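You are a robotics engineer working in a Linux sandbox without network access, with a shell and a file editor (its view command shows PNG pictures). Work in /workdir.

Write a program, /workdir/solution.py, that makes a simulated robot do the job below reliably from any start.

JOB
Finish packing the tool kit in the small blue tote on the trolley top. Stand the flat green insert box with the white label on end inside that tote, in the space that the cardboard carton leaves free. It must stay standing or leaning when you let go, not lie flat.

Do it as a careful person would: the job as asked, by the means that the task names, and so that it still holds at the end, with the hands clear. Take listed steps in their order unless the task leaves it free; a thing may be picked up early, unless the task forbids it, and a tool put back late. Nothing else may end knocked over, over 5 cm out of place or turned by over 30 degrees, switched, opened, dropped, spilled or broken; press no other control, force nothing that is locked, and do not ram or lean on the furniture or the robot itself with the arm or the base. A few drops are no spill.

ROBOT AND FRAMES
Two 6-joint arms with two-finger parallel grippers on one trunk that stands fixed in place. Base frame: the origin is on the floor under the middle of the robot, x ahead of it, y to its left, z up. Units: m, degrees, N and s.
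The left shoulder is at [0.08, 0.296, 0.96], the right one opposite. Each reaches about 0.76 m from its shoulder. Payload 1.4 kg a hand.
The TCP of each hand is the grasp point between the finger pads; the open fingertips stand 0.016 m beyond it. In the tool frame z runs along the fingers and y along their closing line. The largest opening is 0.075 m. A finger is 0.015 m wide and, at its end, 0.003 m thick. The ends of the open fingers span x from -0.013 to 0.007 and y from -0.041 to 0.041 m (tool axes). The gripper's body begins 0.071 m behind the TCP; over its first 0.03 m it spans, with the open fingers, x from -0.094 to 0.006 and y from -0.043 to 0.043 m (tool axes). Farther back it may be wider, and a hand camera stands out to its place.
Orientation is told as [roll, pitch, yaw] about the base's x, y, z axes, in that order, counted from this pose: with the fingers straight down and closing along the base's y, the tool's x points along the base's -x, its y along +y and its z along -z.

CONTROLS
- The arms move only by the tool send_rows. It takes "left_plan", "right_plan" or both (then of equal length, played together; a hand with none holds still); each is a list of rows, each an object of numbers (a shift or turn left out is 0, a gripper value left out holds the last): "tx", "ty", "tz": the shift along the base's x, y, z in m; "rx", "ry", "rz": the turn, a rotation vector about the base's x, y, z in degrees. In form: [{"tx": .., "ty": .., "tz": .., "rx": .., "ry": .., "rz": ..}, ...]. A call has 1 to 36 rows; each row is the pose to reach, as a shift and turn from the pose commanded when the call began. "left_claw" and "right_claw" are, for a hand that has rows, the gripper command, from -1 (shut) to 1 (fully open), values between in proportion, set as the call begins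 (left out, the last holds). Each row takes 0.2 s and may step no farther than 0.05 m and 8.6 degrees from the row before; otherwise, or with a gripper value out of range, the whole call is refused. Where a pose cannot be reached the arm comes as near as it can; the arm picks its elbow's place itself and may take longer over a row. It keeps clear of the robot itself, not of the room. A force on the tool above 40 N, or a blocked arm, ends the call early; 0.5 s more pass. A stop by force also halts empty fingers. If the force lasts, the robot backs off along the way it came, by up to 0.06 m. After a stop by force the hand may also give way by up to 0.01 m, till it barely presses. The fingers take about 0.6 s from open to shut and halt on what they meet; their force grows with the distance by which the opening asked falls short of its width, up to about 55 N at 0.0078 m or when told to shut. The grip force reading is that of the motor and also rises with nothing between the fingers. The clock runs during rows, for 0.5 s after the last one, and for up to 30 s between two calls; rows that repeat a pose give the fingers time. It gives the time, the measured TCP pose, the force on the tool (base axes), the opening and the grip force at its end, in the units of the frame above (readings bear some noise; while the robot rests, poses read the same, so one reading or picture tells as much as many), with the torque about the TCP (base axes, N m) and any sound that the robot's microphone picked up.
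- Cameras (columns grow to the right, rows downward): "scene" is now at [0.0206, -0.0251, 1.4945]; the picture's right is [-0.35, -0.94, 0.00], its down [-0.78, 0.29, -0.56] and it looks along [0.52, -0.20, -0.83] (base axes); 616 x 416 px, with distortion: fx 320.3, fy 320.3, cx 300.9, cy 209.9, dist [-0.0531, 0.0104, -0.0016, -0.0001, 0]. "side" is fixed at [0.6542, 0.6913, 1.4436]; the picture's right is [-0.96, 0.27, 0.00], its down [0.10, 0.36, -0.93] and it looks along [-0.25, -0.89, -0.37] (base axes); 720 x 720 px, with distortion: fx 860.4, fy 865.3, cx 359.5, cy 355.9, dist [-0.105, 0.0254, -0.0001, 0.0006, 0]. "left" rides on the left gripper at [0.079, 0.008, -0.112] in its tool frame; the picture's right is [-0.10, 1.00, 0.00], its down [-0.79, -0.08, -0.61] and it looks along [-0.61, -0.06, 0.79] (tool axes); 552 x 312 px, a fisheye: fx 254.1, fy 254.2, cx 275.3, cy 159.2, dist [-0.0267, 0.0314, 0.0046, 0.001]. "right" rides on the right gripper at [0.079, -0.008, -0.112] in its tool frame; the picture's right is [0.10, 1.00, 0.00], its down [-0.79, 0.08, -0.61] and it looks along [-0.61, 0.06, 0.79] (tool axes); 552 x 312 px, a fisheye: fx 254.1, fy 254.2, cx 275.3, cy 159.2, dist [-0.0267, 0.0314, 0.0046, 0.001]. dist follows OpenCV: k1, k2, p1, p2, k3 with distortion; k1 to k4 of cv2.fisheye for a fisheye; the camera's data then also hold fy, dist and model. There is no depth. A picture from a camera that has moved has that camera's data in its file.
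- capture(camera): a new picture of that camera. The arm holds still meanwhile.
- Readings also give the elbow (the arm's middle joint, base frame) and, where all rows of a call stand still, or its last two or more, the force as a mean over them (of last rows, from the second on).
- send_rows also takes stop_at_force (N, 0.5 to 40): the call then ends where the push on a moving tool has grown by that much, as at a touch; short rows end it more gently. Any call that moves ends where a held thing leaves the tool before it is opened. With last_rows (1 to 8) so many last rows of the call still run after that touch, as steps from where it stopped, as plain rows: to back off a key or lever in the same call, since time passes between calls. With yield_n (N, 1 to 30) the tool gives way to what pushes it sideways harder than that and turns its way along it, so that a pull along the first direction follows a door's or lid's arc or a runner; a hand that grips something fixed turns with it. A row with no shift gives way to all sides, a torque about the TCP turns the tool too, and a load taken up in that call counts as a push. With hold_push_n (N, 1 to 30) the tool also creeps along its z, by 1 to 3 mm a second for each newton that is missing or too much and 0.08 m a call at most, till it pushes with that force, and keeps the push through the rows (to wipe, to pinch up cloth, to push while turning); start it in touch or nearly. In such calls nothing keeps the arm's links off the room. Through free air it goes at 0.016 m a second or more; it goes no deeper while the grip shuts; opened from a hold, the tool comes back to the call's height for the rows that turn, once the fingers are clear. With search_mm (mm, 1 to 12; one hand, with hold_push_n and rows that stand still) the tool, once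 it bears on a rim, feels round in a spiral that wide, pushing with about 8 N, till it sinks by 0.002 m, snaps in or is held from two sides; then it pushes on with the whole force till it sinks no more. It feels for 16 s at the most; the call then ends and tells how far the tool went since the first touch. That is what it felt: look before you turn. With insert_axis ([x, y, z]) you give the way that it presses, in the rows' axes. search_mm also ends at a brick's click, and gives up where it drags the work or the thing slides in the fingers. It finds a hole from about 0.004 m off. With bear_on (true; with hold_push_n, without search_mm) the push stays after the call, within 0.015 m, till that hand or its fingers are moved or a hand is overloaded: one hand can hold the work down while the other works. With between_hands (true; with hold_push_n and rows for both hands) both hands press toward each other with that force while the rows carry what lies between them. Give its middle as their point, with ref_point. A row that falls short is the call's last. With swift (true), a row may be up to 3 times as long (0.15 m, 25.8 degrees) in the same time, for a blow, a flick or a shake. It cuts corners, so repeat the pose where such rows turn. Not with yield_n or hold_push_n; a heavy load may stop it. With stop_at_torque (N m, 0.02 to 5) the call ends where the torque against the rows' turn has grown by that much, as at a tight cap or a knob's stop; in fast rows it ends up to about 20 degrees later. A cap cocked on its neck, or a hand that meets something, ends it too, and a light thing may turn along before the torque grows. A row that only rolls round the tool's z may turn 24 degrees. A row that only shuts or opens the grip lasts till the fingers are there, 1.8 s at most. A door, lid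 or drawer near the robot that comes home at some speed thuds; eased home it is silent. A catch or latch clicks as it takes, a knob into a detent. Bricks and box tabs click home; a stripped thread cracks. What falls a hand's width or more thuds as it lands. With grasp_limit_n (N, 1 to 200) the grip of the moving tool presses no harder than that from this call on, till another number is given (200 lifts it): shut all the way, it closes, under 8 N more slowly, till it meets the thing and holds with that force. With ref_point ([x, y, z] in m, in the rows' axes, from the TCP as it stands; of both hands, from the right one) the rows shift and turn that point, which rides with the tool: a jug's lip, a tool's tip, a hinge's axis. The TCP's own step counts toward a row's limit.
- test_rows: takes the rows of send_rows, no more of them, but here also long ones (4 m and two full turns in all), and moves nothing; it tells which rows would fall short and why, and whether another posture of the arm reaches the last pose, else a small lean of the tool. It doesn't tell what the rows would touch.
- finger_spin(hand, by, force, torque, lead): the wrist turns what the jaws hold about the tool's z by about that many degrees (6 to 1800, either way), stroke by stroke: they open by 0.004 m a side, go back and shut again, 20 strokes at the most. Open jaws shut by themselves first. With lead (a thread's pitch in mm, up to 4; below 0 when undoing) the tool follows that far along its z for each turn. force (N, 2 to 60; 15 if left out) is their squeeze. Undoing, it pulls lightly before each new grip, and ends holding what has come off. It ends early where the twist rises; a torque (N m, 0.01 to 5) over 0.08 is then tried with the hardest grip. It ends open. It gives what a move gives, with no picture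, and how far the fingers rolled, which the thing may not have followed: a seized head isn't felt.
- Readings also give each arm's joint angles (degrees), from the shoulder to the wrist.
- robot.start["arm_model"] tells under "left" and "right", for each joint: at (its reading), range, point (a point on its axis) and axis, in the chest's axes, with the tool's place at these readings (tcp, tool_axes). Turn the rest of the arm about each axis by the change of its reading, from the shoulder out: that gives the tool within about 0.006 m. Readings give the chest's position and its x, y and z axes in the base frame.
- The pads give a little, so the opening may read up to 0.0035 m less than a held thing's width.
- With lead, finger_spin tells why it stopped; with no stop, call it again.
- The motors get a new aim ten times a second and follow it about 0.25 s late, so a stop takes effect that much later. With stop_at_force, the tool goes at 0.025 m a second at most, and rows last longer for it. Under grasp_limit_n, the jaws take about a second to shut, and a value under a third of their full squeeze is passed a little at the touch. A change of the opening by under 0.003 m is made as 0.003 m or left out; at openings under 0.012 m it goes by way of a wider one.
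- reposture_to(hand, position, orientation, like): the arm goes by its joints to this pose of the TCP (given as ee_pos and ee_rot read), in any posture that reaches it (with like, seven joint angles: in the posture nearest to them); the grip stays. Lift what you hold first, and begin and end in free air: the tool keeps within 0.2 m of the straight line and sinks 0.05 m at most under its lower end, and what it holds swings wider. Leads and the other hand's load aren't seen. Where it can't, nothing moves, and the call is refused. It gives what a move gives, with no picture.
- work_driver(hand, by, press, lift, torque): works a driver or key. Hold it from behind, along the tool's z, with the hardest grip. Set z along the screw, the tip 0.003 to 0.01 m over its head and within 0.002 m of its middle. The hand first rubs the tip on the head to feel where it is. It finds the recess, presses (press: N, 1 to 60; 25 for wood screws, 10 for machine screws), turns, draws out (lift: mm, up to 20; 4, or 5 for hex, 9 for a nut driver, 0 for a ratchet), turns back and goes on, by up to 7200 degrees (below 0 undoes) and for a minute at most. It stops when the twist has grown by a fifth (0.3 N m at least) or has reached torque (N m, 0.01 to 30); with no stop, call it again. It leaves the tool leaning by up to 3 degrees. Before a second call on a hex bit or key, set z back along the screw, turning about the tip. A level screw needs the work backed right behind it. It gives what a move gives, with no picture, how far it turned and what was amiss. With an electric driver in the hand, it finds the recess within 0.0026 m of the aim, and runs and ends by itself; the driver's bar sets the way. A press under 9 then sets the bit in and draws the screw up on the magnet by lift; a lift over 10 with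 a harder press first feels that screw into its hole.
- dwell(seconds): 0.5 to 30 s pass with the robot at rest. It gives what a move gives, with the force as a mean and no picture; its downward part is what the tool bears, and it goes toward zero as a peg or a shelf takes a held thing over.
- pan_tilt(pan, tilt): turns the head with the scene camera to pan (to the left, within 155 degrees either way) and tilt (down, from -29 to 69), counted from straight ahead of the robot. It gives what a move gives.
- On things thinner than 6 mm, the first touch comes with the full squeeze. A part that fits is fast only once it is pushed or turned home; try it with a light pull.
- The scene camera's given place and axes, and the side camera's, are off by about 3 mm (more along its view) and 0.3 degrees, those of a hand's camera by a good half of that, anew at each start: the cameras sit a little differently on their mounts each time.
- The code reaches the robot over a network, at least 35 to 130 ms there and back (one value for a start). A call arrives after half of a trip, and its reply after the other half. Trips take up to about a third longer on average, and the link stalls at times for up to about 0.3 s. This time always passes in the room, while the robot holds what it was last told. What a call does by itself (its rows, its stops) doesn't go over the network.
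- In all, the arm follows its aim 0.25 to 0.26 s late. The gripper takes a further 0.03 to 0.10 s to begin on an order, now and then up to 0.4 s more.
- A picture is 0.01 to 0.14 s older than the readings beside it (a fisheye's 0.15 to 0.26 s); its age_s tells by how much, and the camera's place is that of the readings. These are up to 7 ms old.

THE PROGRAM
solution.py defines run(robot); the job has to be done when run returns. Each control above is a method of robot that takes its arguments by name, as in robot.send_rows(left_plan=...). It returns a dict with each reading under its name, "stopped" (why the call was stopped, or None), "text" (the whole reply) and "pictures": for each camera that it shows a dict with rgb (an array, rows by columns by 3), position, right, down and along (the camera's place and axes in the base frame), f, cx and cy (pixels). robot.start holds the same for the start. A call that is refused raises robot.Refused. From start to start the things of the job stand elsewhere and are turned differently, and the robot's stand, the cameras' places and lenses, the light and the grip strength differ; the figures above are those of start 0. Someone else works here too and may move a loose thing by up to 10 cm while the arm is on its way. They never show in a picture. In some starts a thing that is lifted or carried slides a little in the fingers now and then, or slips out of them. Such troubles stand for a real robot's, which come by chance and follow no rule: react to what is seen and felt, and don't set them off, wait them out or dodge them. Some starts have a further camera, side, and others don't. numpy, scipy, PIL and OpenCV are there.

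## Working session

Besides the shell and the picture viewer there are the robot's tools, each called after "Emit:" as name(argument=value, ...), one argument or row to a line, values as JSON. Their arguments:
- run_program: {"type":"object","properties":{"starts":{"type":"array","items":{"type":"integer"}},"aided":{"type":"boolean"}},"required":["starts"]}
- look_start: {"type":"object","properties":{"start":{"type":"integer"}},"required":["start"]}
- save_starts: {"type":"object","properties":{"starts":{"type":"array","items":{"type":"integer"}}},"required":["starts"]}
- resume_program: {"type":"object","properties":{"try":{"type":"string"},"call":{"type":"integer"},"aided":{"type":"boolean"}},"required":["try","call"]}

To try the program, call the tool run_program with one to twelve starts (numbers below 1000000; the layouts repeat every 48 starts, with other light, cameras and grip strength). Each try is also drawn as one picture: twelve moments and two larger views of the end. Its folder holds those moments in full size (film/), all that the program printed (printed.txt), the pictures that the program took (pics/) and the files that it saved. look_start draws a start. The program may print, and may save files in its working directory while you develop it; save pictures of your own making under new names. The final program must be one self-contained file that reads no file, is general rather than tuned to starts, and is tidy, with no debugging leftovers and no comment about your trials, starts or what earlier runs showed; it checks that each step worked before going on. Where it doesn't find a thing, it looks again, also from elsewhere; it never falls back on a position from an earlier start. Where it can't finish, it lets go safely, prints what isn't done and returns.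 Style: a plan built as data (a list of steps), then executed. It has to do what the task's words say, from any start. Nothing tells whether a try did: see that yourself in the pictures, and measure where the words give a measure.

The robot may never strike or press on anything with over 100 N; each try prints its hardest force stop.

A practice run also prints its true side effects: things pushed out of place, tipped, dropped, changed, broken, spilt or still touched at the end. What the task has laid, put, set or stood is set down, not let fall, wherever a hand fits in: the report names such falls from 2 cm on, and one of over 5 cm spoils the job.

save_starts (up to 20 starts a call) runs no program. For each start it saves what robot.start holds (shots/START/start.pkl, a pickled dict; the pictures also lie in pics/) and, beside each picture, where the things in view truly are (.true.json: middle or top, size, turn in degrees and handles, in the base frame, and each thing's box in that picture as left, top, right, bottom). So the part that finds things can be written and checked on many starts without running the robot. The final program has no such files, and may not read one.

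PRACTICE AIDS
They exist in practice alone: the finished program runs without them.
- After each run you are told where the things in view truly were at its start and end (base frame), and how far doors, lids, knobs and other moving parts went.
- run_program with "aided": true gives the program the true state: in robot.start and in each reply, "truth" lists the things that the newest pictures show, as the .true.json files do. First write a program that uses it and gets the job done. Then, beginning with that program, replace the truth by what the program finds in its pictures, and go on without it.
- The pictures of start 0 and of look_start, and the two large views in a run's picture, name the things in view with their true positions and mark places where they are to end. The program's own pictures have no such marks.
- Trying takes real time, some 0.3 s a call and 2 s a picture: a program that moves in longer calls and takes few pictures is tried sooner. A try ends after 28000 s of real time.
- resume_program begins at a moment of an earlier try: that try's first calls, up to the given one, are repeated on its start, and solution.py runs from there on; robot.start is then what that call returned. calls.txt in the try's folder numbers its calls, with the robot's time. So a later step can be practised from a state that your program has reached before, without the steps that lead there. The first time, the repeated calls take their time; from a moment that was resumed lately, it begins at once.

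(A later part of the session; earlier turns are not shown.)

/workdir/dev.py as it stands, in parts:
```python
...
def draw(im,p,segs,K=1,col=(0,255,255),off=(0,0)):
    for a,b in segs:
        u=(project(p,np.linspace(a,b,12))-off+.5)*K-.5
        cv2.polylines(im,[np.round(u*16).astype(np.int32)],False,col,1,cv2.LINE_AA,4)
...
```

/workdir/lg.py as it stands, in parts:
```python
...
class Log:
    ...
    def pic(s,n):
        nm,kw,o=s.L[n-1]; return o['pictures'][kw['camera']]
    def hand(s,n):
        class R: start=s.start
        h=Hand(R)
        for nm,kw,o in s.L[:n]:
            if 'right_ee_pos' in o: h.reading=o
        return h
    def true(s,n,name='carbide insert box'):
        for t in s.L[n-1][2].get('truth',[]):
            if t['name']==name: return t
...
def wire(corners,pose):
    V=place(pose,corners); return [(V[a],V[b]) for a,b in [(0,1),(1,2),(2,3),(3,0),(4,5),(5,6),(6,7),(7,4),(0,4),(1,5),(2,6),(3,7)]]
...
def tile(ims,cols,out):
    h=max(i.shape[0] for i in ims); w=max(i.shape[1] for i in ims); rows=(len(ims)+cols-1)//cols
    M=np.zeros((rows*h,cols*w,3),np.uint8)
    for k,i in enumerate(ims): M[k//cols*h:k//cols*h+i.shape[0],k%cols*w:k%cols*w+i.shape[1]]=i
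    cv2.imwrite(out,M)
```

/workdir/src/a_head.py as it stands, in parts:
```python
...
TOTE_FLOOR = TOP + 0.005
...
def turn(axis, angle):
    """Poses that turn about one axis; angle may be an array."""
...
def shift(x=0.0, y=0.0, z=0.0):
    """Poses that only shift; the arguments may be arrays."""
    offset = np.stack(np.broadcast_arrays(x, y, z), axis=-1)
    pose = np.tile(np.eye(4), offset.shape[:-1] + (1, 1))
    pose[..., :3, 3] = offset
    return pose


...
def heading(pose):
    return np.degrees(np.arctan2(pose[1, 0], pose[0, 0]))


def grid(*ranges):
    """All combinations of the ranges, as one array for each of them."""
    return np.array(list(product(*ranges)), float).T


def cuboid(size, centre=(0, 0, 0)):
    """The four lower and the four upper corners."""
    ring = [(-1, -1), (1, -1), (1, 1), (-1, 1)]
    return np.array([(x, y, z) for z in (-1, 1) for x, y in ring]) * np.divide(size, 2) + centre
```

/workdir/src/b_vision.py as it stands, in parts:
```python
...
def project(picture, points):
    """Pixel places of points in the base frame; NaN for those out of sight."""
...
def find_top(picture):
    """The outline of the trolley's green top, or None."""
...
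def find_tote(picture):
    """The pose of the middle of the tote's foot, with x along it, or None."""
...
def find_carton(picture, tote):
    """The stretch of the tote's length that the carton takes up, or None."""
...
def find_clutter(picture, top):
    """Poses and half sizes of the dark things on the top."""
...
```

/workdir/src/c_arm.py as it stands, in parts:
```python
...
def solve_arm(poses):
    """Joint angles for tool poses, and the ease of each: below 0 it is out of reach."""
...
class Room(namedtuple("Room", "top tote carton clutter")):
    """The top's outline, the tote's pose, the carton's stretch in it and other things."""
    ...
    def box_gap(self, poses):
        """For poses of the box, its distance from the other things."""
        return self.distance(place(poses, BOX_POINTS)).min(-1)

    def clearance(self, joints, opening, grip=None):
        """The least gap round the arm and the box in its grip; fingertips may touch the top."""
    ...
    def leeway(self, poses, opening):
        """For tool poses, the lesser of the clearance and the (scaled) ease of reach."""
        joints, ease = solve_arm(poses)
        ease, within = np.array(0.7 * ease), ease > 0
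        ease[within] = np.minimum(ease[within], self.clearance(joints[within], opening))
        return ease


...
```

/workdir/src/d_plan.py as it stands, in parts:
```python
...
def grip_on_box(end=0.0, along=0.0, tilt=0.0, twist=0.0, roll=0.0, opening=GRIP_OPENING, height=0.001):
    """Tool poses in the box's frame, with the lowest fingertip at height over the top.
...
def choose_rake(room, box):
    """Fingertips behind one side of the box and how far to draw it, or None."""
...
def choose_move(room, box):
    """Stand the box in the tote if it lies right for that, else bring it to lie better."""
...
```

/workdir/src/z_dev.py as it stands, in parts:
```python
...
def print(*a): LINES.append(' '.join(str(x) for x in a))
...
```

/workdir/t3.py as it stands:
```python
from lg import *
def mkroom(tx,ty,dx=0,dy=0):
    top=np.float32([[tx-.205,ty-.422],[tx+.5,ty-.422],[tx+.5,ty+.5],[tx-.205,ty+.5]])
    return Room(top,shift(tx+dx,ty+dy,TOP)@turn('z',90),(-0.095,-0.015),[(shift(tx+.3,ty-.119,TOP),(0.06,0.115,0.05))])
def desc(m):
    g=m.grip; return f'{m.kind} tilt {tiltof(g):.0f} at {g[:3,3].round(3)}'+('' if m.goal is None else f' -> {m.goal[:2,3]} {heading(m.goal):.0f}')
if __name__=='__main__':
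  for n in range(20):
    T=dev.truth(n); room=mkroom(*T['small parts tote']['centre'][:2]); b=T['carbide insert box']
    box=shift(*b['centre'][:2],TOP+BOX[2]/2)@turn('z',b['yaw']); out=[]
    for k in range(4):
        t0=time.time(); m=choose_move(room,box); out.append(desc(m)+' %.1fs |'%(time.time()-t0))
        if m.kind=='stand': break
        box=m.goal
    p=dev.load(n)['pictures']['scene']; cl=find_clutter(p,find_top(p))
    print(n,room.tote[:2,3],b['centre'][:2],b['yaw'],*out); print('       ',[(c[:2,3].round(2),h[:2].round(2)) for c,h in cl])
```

```bash
cd /workdir; cat > nt.sh <<'EOF'
grep -v -E "go over|find it|move the arm|look over|back off|let go|open the|check the tote|grasp the" runs/$1/notes.txt | sed -E "s/ q \[.*//; s/\('tote'.*//; s/ F \[[^]]*\]//; s/  +/ /g" | cut -c1-150
EOF
sh nt.sh 011_start6 | head -75; echo; sh nt.sh 011_start4 | tail -14; sh nt.sh 011_start2 | sed -n '/35 MOVE/,/72 MOVE/p' | tail -22
```

```text
 [4 scene] ('box', [0.593, -0.221, 0.906], 143.0, 0, [0.9, 0.913]) 
 4 MOVE carry [ 0.6018 -0.2192 0.9065] 144.521 [-0.0229 0.0018 0.0113] [-0.633 -0.1116 -0.766 ] [ 0.445 -0.27 ]
 [6 right] ('box', [0.598, -0.269, 0.906], 141.0, 0, [0.9, 0.913]) 
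 6 sight 1.0 [ 0.0024 -0.0071 0.0015 2.0483 2.2098 5.1321]
 [8 right] ('box', [0.601, -0.292, 0.906], 141.0, 0, [0.9, 0.913]) 
 8 miss 0.049 [0.0012 0.0053 0.018 ] [-0.0064 -0.0077 0.0057 2.5968 3.346 6.1747]
Trouble: could not bring the fingers down: the box is not where it was
 16 MOVE carry [ 0.6084 -0.2891 0.9065] 140.963 [ 0.0103 -0. 0.0113] [-0.6428 0. -0.766 ] [ 0.445 -0.27 ]
 18 sight 1.0 [-0.0056 -0.001 0.0034 -0.5702 0.0917 3.6692]
 22 miss 0.943 [0.0073 0.0023 0.0191] [-0.0071 -0.0025 0.0056 -0.6263 -0.0311 3.7417]
 26 miss 0.848 [0.0033 0.0007 0.0003] [-0.0098 -0.0014 0.0054 -0.49 0.2067 3.9652]
26 bring the fingers down: t 31.6 [0.5932, -0.2857, 0.9227] [-0.5, -40.5, -34.9] w 0.0621 0.0
 [29 right] ('box', [0.599, -0.291, 0.921], 140.0, 1, [0.914, 0.928]) 
 29 held 0.383 [ 0.0048 0.0017 -0.0076 -0.6448 3.3899 0.3222] [-0.0009 0.0009 0.0082]
 29 held 0.401 [ 0.0068 0.0012 -0.0128 -0.0514 -6.82 0.9275] [-0.0069 0.0003 0.0047]
 29 held 0.25 [ 0.0014 0.0016 0.0008 0.4805 14.4759 -1.0423] [0.0095 0.001 0.0103]
 29 held 0.195 [ 0.0012 0.0009 -0.0087 0.4616 -24.0882 0.1832] [-0.0015 0.0002 0.0048]
 29 held 0.13 [ 0.0055 0.0012 -0.0027 -0.2624 32.382 -0.4454] [0.0076 0.0005 0.0098]
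Trouble: could not lift it: the box has turned in the fingers
32 rise out of the tote: t 35.9 [0.5905, -0.287, 0.9353] [-1.8, -39.5, -34.0] w 0.0393 16.4
33 carry the box to a free place: t 38.0 [0.5696, -0.2916, 0.9355] [-0.4, -39.8, -44.5] w 0.0393 16.2
36 set it down: t 41.2 [0.5648, -0.288, 0.9227] [0.5, -40.6, -45.6] w 0.0393 16.3
 [41 scene] ('box', [0.573, -0.297, 0.906], 130.0, 0, [0.9, 0.913]) 
 41 MOVE carry [ 0.5806 -0.2947 0.9065] 130.214 [ 0.0103 -0. 0.0113] [-0.6428 0. -0.766 ] [ 0.445 -0.27 ]
 43 sight 1.0 [-0.0068 -0.0001 0.0023 -0.745 0.9538 3.6708]
 47 miss 0.926 [0.0088 0.0025 0.0176] [-0.0073 -0.0028 0.0039 -0.5237 0.9565 3.4543]
 51 miss 0.876 [0.0013 0.0027 0.0001] [-0.0067 -0.0009 0.0035 -0.3919 0.9132 3.4062]
51 bring the fingers down: t 59.6 [0.5659, -0.2909, 0.9214] [-1.3, -39.6, -45.6] w 0.0622 0.0
 [54 right] ('box', [0.571, -0.296, 0.92], 130.0, 1, [0.913, 0.928]) 
 54 held 0.847 [-0.0003 -0.0011 0.001 -0.0283 -0.215 0.1193] [0.0098 0.0016 0.012 ]
54 lift it: t 64.0 [0.564, -0.2896, 0.9362] [-2.4, -38.9, -44.8] w 0.0393 16.6
55 carry the box to a free place: t 66.5 [0.4423, -0.26, 0.9393] [0.1, -39.3, -59.9] w 0.0393 16.6
57 set it down: t 68.7 [0.4371, -0.2622, 0.923] [0.1, -39.6, -60.2] w 0.0393 16.8
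 [62 scene] ('box', [0.444, -0.273, 0.906], 116.0, 0, [0.9, 0.913]) 
 62 MOVE stand [ 0.4503 -0.269 0.9065] 116.22 [0.0362 0. 0.0126] [-0.3256 0. -0.9455] False
 64 sight 1.0 [-0.003 0.0062 -0.0029 1.0439 0.1911 5.015 ]
 67 miss 0.972 [0.005 0.0001 0.0201] [-0.0023 0.0046 -0.0011 1.5911 -0.607 4.386 ]
 73 miss 0.973 [0.0011 0.0008 0.0019] [-0.0017 0.0047 -0.0003 2.0553 -1.1675 4.3937]
73 bring the fingers down: t 89.1 [0.4289, -0.2329, 0.9176] [-0.9, 17.7, 120.4] w 0.0622 0.1
 [76 right] ('box', [0.441, -0.275, 0.919], 117.0, 1, [0.912, 0.926]) 
 76 held 0.969 [-0.0005 0.0014 0.0005 0.3689 0.8866 -0.97 ] [ 0.0368 -0.0015 0.0118]
76 lift it: t 93.5 [0.4267, -0.2343, 0.93] [0.3, 17.7, 120.7] w 0.0396 16.4
 76 stand 270.0 0.009 [ 0.045 -0.039] 77.5
 STOP 77 stopped in row 4 (right hand): the held thing left the tool; the commanded pose is now the measured one
Trouble: could not tip it upright over the tote: stopped in row 4 (right hand): the held thing left the tool; the commanded pose is now the measured o
 [78 scene] ('box', [0.443, -0.268, 0.906], 114.0, 0, [0.9, 0.913]) 
 85 MOVE stand [ 0.4496 -0.2639 0.9065] 114.399 [0.0362 0. 0.0126] [-0.3256 0. -0.9455] False
 87 sight 1.0 [-0.0035 0.0065 -0.0024 1.18 0.2408 4.5371]
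 89 miss 0.973 [0.0038 0.0008 0.0173] [-0.003 0.0058 -0.0018 1.7231 -0.4677 4.1544]
 91 miss 0.971 [0.0023 0.0014 0.0002] [-0.0027 0.0034 -0.0016 2.0484 -1.1009 3.8047]
91 bring the fingers down: t 114.2 [0.4299, -0.2262, 0.9185] [-1.1, 18.1, 118.6] w 0.0626 0.0
 [94 right] ('box', [0.44, -0.269, 0.921], 114.0, 1, [0.914, 0.928]) 
 94 held 0.967 [ 0.0003 -0.0007 -0.0026 0.2937 1.4084 -0.4714] [ 0.0378 -0.0013 0.011 ]
94 lift it: t 118.8 [0.4265, -0.228, 0.9321] [-0.7, 17.6, 118.8] w 0.0396 16.3
 94 stand 270.0 0.01 [ 0.045 -0.036] 77.5
 [96 right] ('box', [0.599, 0.013, 1.062], -164.0, 95, [1.013, 1.111]) 
 96 held 0.405 [ 0.0078 -0.0007 -0.0004 1.8244 -4.1049 0.5801] [ 0.0455 -0.0007 0.005 ]
 96 held 0.231 [ -0.0046 -0.0001 0.0025 0.0197 -19.4518 0.2236] [ 0.0372 -0.0009 0.0026]
 96 held 0.155 [ 0.0075 -0.0004 -0.0039 -0.1229 2.2148 -0.2876] [ 0.0434 -0.001 0.0067]
 96 held 0.275 [ -0.0116 -0.0002 0.0041 0.9813 -33.8035 0.5641] [ 0.0335 -0.001 -0.0002]
 96 held 0.062 [ 0.0076 0. -0.0138 -1.2969 17.8685 0.1855] [ 0.0401 -0.0008 0.0082]
Trouble: could not tip it upright over the tote: the box has turned in the fingers
100 rise out of the tote: t 127.5 [0.5817, 0.0135, 1.1177] [-3.8, -72.4, 3.8] w 0.0394 16.4
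101 carry the box to a free place: t 133.7 [0.4035, -0.2306, 0.9375] [-0.2, 16.9, 119.0] w 0.0394 15.9
103 set it down: t 135.8 [0.4026, -0.2365, 0.9173] [1.0, 17.5, 120.5] w 0.0394 16.3
 [108 scene] ('box', [0.423, -0.291, 0.906], 116.0, 0, [0.9, 0.913]) 
 108 MOVE stand [ 0.4291 -0.287 0.9065] 116.288 [0.0362 0. 0.0126] [-0.3256 0. -0.9455] False
 110 sight 1.0 [-0.0022 0.0061 -0.0022 2.8287 0.9057 4.0714]
 113 miss 0.972 [0.0061 0.0004 0.0197] [-0.0013 0.0043 -0.0005 3.0645 0.1187 3.701 ]
 116 miss 0.97 [0.0003 0.0001 0.002 ] [-0.0016 0.0041 -0.0012 3.0466 -0.4237 3.7956]
116 bring the fingers down: t 156.1 [0.4096, -0.2526, 0.9214] [-1.6, 16.2, 119.6] w 0.0624 0.1
 [119 right] ('box', [0.42, -0.292, 0.917], 116.0, 2, [0.91, 0.925]) 
 119 held 0.965 [ 0.0009 0.0009 0.0001 -0.3654 1.2091 -0.6913] [ 0.0364 -0.0013 0.0151]
119 lift it: t 160.4 [0.4068, -0.2538, 0.9326] [0.0, 15.9, 120.0] w 0.0393 16.6
 119 stand 270.0 0.012 [ 0.04 -0.039] 77.5

 34 MOVE carry [ 0.3881 -0.2183 0.9065] 57.179 [-0.008 0. 0.0119] [ 0.5 0. -0.866] [ 0.37 -0.295]
 36 sight 1.0 [ 0.0038 0.008 0.0016 -0.6863 -1.38 2.9329]
 38 miss 0.956 [0.0042 0.0006 0.0214] [ 0.0031 0.0092 0.0006 0.2293 -1.6358 3.012 ]
 44 miss 0.922 [0.0035 0.002 0.0026] [ 0.004 0.0125 -0.0005 1.061 -2.0659 3.1073]
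 50 miss 0.924 [0.0016 0.0004 0.002 ] [ 0.0036 0.0116 -0.0007 0.9245 -2.0414 3.1425]
50 bring the fingers down: t 61.1 [0.3883, -0.2127, 0.9193] [-1.6, -32.3, 61.1] w 0.0623 0.0
 [53 right] ('box', [0.375, -0.217, 0.908], 57.0, 2, [0.9, 0.917]) 
 53 held 0.907 [ 0.0034 -0.0004 -0.0025 0.4541 0.7127 0.6509] [-0.0025 -0. 0.0133]
53 lift it: t 65.4 [0.3817, -0.2078, 0.9217] [0.8, -31.8, 60.7] w 0.0393 16.3
Trouble: could not carry the box to a free place: no free way for the arm
 [54 scene] ('box', [0.375, -0.217, 0.908], 57.0, 2, [0.9, 0.916]) 
56 rise out of the tote: t 65.4 [0.3817, -0.2078, 0.9217] [0.8, -31.8, 60.7] w 0.0393 16.3
Trouble: could not carry the box to a free place: no free way for the arm
 [62 scene] ('box', [0.272, -0.318, 1.159], -9.0, 15, [1.14, 1.178]) 
 [50 right] ('box', [0.594, -0.002, 1.081], 25.0, 86, [1.032, 1.129]) 
 50 held 0.965 [-0.0005 0.0009 0.0007 -0.3258 0.1694 -0.1066] [0.0338 0.0015 0.0137]
50 tip it upright over the tote: t 70.8 [0.5931, -0.0035, 1.1071] [-4.3, -70.9, 2.4] w 0.0394 20.1
 51 check tote 0.527 [-0.0005 0.0009 -0. -0.0005 -0.0001 -0.1023] None
 51 stand 270.0 0.01 [ 0.03 -0.033] 77.5
 [57 right] ('box', [0.608, 0.003, 1.038], 12.0, 84, [0.99, 1.087]) 
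 57 held 0.963 [-0.0005 -0.0008 0.0005 -0.4341 0.1338 -0.0761] [0.0334 0.0024 0.0143]
 57 tote 0.857 [-0.003 -0.0012 -0.0072 0.8353 2.0495 -0.8415]
57 dip its foot into the tote: t 76.1 [0.6081, 0.0004, 1.0659] [-2.4, -69.2, 0.9] w 0.0394 20.3
 57 stand 270.0 0.011 [ 0.03 -0.033] 77.5
 [60 right] ('box', [0.631, 0.001, 0.999], 7.0, 83, [0.951, 1.048]) 
 60 held 0.514 [ 0.0019 0.0012 -0.0031 -0.1705 4.7409 0.126 ] [0.0336 0.0014 0.0137]
 60 held 0.534 [-0.0025 0.0011 0.0049 0.2866 -5.8434 -0.2481] [0.0338 0.0012 0.0162]
 60 held 0.432 [ 0.0044 0.0013 -0.008 -0.2641 15.3897 0.7535] [0.0332 0.0017 0.0149]
 60 held 0.296 [ -0.0129 0.001 0.0099 0.7912 -43.6699 0.4045] [0.0351 0.0009 0.0035]
 60 held 0.363 [ 0.0066 0.0007 -0.0136 -1.0234 22.569 -0.0724] [0.0342 0.0019 0.0138]
Trouble: could not lower it further: the box has turned in the fingers
64 rise out of the tote: t 82.2 [0.6019, -0.0016, 1.0959] [-1.8, -70.7, 0.1] w 0.0394 20.2
65 carry the box to a free place: t 88.6 [0.449, -0.2409, 0.9525] [-2.5, 10.3, 119.4] w 0.0394 20.1
67 set it down: t 91.0 [0.4501, -0.2439, 0.915] [-2.0, 12.0, 119.5] w 0.0394 19.9
 [72 scene] ('box', [0.468, -0.268, 0.906], 121.0, 0, [0.9, 0.913]) 
 72 MOVE stand [ 0.471 -0.2709 0.9065] 121.195 [0.0346 0. 0.0121] [-0.225 0. -0.9744] False
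```

```bash
cd /workdir; cat > t6.py <<'EOF'
from lg import *
ims=[]
for run,n in (('011_start7',66),('011_start7',59),('011_start7',61),('007_start0',61),('007_start11',74),('011_start3',48)):
    L=Log(run); p=L.pic(n); t=L.true(n); u=project(p,np.array(t['centre'])).astype(int)
    x0,y0=max(u[0]-70,0),max(u[1]-50,0); c=p['rgb'][y0:y0+100,x0:x0+140,::-1]
    print(run,n,p['rgb'][u[1]-1:u[1]+2,u[0]-1:u[0]+2].mean((0,1)),p['rgb'][u[1]-3:u[1]+3,u[0]+30:u[0]+36].mean((0,1)))
    ims.append(cv2.resize(c,None,fx=3,fy=3,interpolation=cv2.INTER_CUBIC))
tile(ims,3,'pics/m.png')
EOF
python t6.py
```

```text
011_start7 66 [ 37.4444  80.7778 107.4444] [54.4167 94.5278 72.5   ]
011_start7 59 [ 37.      79.1111 105.8889] [55.1667 95.     72.8889]
011_start7 61 [ 37.     104.3333  62.3333] [21.2778 35.6111 28.0833]
007_start0 61 [ 16.8889  52.     107.4444] [ 24.0833  55.1944 105.4722]
007_start11 74 [20.1111 51.     96.8889] [22.4167 52.3333 96.5556]
011_start3 48 [167.2222 178.1111 178.    ] [63.0278 64.9722 74.4444]
```

View /workdir/pics/m.png

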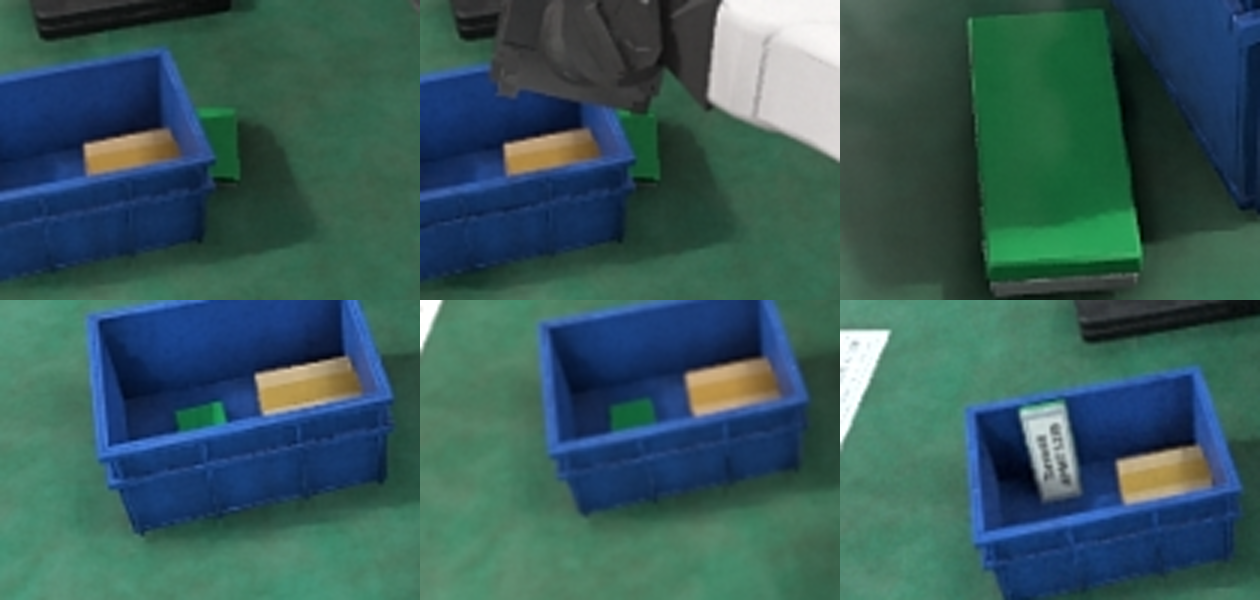

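```bash
cd /workdir; cat > t7.py <<'EOF'
from lg import *
def room_at(L,n):
    p=L.pic(n); top,tote=find_top(p),find_tote(p); return p,Room(top,tote,find_carton(p,tote),find_clutter(p,top))
if __name__=='__main__':
    L=Log('011_start9'); p,room=room_at(L,17); print([(c[:2,3],heading(c),h) for c,h in room.clutter], room.top[:,1].min())
    im=dev.big(p,2)
    for c,h in room.clutter: dev.draw(im,p,wire(cuboid(2*h*(1,1,.5),(0,0,.025)),c),2)
    cv2.imwrite('pics/m.png',im)
    box=shift(.692,-.36,.9065)@turn('z',46)
    print(choose_rake(room,box), choose_rake(room._replace(clutter=[]),box) is not None)
    L=Log('011_start4'); p,room=room_at(L,34); h=L.hand(53); print(h.joints,[(c[:2,3],h) for c,h in room.clutter])
    box=shift(0.3881,-0.2183,0.9065)@turn('z',57.179); m=choose_move(room,box); print(heading(m.goal),solve_arm(m.goal@m.grip))
    t=np.linspace(0,1,11)[:,None]; J=h.joints+(solve_arm(shift(z=.018)@m.goal@m.grip)[0]-h.joints)*t
    for lift in (0,16): print(room.clearance(J-lift*np.sin(np.pi*t)*(0,1,0,0,0,0),.04,m.grip))
EOF
python t7.py
```

```text
[(array([ 0.853, -0.144]), np.float64(90.0), array([0.11 , 0.069, 0.05 ])), (array([ 1.0298, -0.139 ]), np.float64(0.7408428192138672), array([0.0072, 0.2371, 0.05  ]))] -0.448
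None False
[  9.    3.1 116.3  40.3  65.  -47.4] [(array([ 0.806 , -0.1996]), array([0.0691, 0.1123, 0.05  ]))]
59.99999999999999 (array([ -8.2175,   1.675 , 117.521 ,  48.7114,  62.3351, -65.2296]), np.float64(0.07857717193900018))
[0.0042 0.0044 0.0079 0.0172 0.027  0.0367 0.0413 0.043  0.0446 0.0463 0.048 ]
[0.0042 0.0011 0.0059 0.0163 0.0268 0.0373 0.0463 0.0557 0.0633 0.0682 0.048 ]
```

View /workdir/pics/m.png

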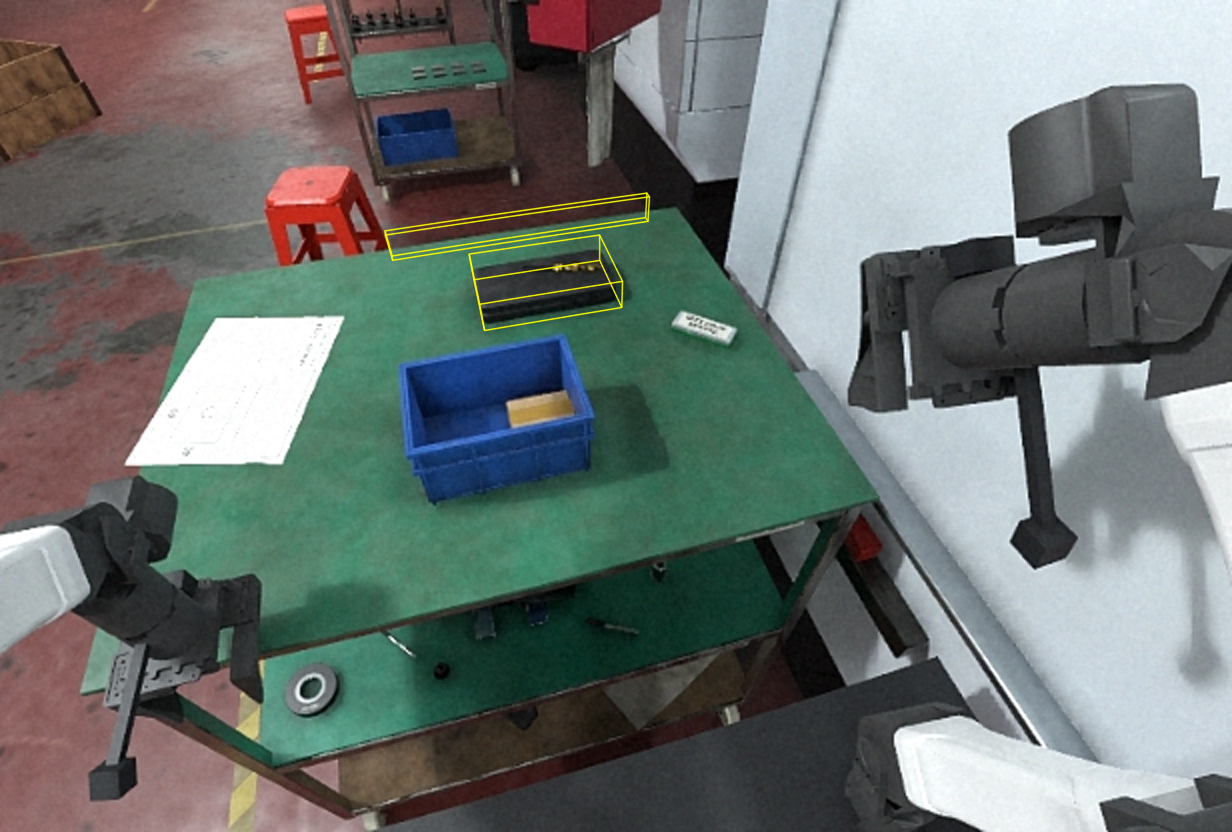

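```bash
cd /workdir; cat > t8.py <<'EOF'
from t3 import *
rng=np.random.default_rng(0)
OP=0.052
end, along, tilt, twist, roll = grid((0, 180), (0, -0.018, -0.036, 0.018, 0.036), np.arange(-45, 21, 7.5),(0, -10, 10, -20, 20,-30,30), (0, -6, 6))
G=grip_on_box(end,along,tilt,twist,roll,OP)
for tx,ty in [(.5,-.031),(.55,-.031),(.55,-.081),(.6,-.031),(.6,-.081)]:
    room=mkroom(tx,ty); print(tx,ty)
    for yaw in (0,20,-20,45,-45,90):
      out=[]
      for al in (0.01,0.025,0.04,0.055,0.07):
        for dx in (-0.018,0.018):
            b=shift(tx+dx,ty+al,TOTE_FLOOR+.0065)@turn('z',yaw)
            if room.box_gap(b[None])[0]<-0.001: out.append('    -'); continue
            lw=room.leeway(b@G,OP); out.append('%5.0f'%(1e3*lw.max()))
      print('  yaw %3d'%yaw,*out)
EOF
python t8.py
```

```text
0.5 -0.031
  yaw   0     0    -0     5     5     9     9     1     1    -0    -0
  yaw  20     -     -     -     -     -     -     -     -     -     -
  yaw -20     -     -     -     -     -     -     -     -     -     -
  yaw  45     -     -     5     -     2     2    -0     4     -     -
  yaw -45     -     -     -     7     3     1     6    -0     -     -
  yaw  90     -     -     -     -     1     1     0     1    -0     1
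0.55 -0.031
  yaw   0     0    -0     2     2     5     5     1     1    -0    -0
  yaw  20     -     -     -     -     -     -     -     -     -     -
  yaw -20     -     -     -     -     -     -     -     -     -     -
  yaw  45     -     -     0     -    -0    -0    -0     4     -     -
  yaw -45     -     -     -     0    -0    -3    -0    -0     -     -
  yaw  90     -     -     -     -    -0    -1    -0    -1    -1     1
0.55 -0.081
  yaw   0     0    -0     4     4     8     8     1     1    -0    -1
  yaw  20     -     -     -     -     -     -     -     -     -     -
  yaw -20     -     -     -     -     -     -     -     -     -     -
  yaw  45     -     -     5     -     2     1    -0     4     -     -
  yaw -45     -     -     -     3     2     1     6    -0     -     -
  yaw  90     -     -     -     -    -0    -0    -0     1    -0     1
0.6 -0.031
  yaw   0     0    -0     0    -0     0    -0     0    -1    -0    -0
  yaw  20     -     -     -     -     -     -     -     -     -     -
  yaw -20     -     -     -     -     -     -     -     -     -     -
  yaw  45     -     -    -0     -    -0    -0    -0    -0     -     -
  yaw -45     -     -     -    -1    -1    -4    -0   -10     -     -
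  yaw  90     -     -     -     -    -0    -1     -    -1    -0    -1
0.6 -0.081
  yaw   0     0    -0     2     2     2     2     0     0    -0    -0
  yaw  20     -     -     -     -     -     -     -     -     -     -
  yaw -20     -     -     -     -     -     -     -     -     -     -
  yaw  45     -     -     0     -    -0    -1    -0    -0     -     -
  yaw -45     -     -     -     0    -0    -0    -0    -0     -     -
  yaw  90     -     -     -     -    -1    -0     -     -    -1    -0
```

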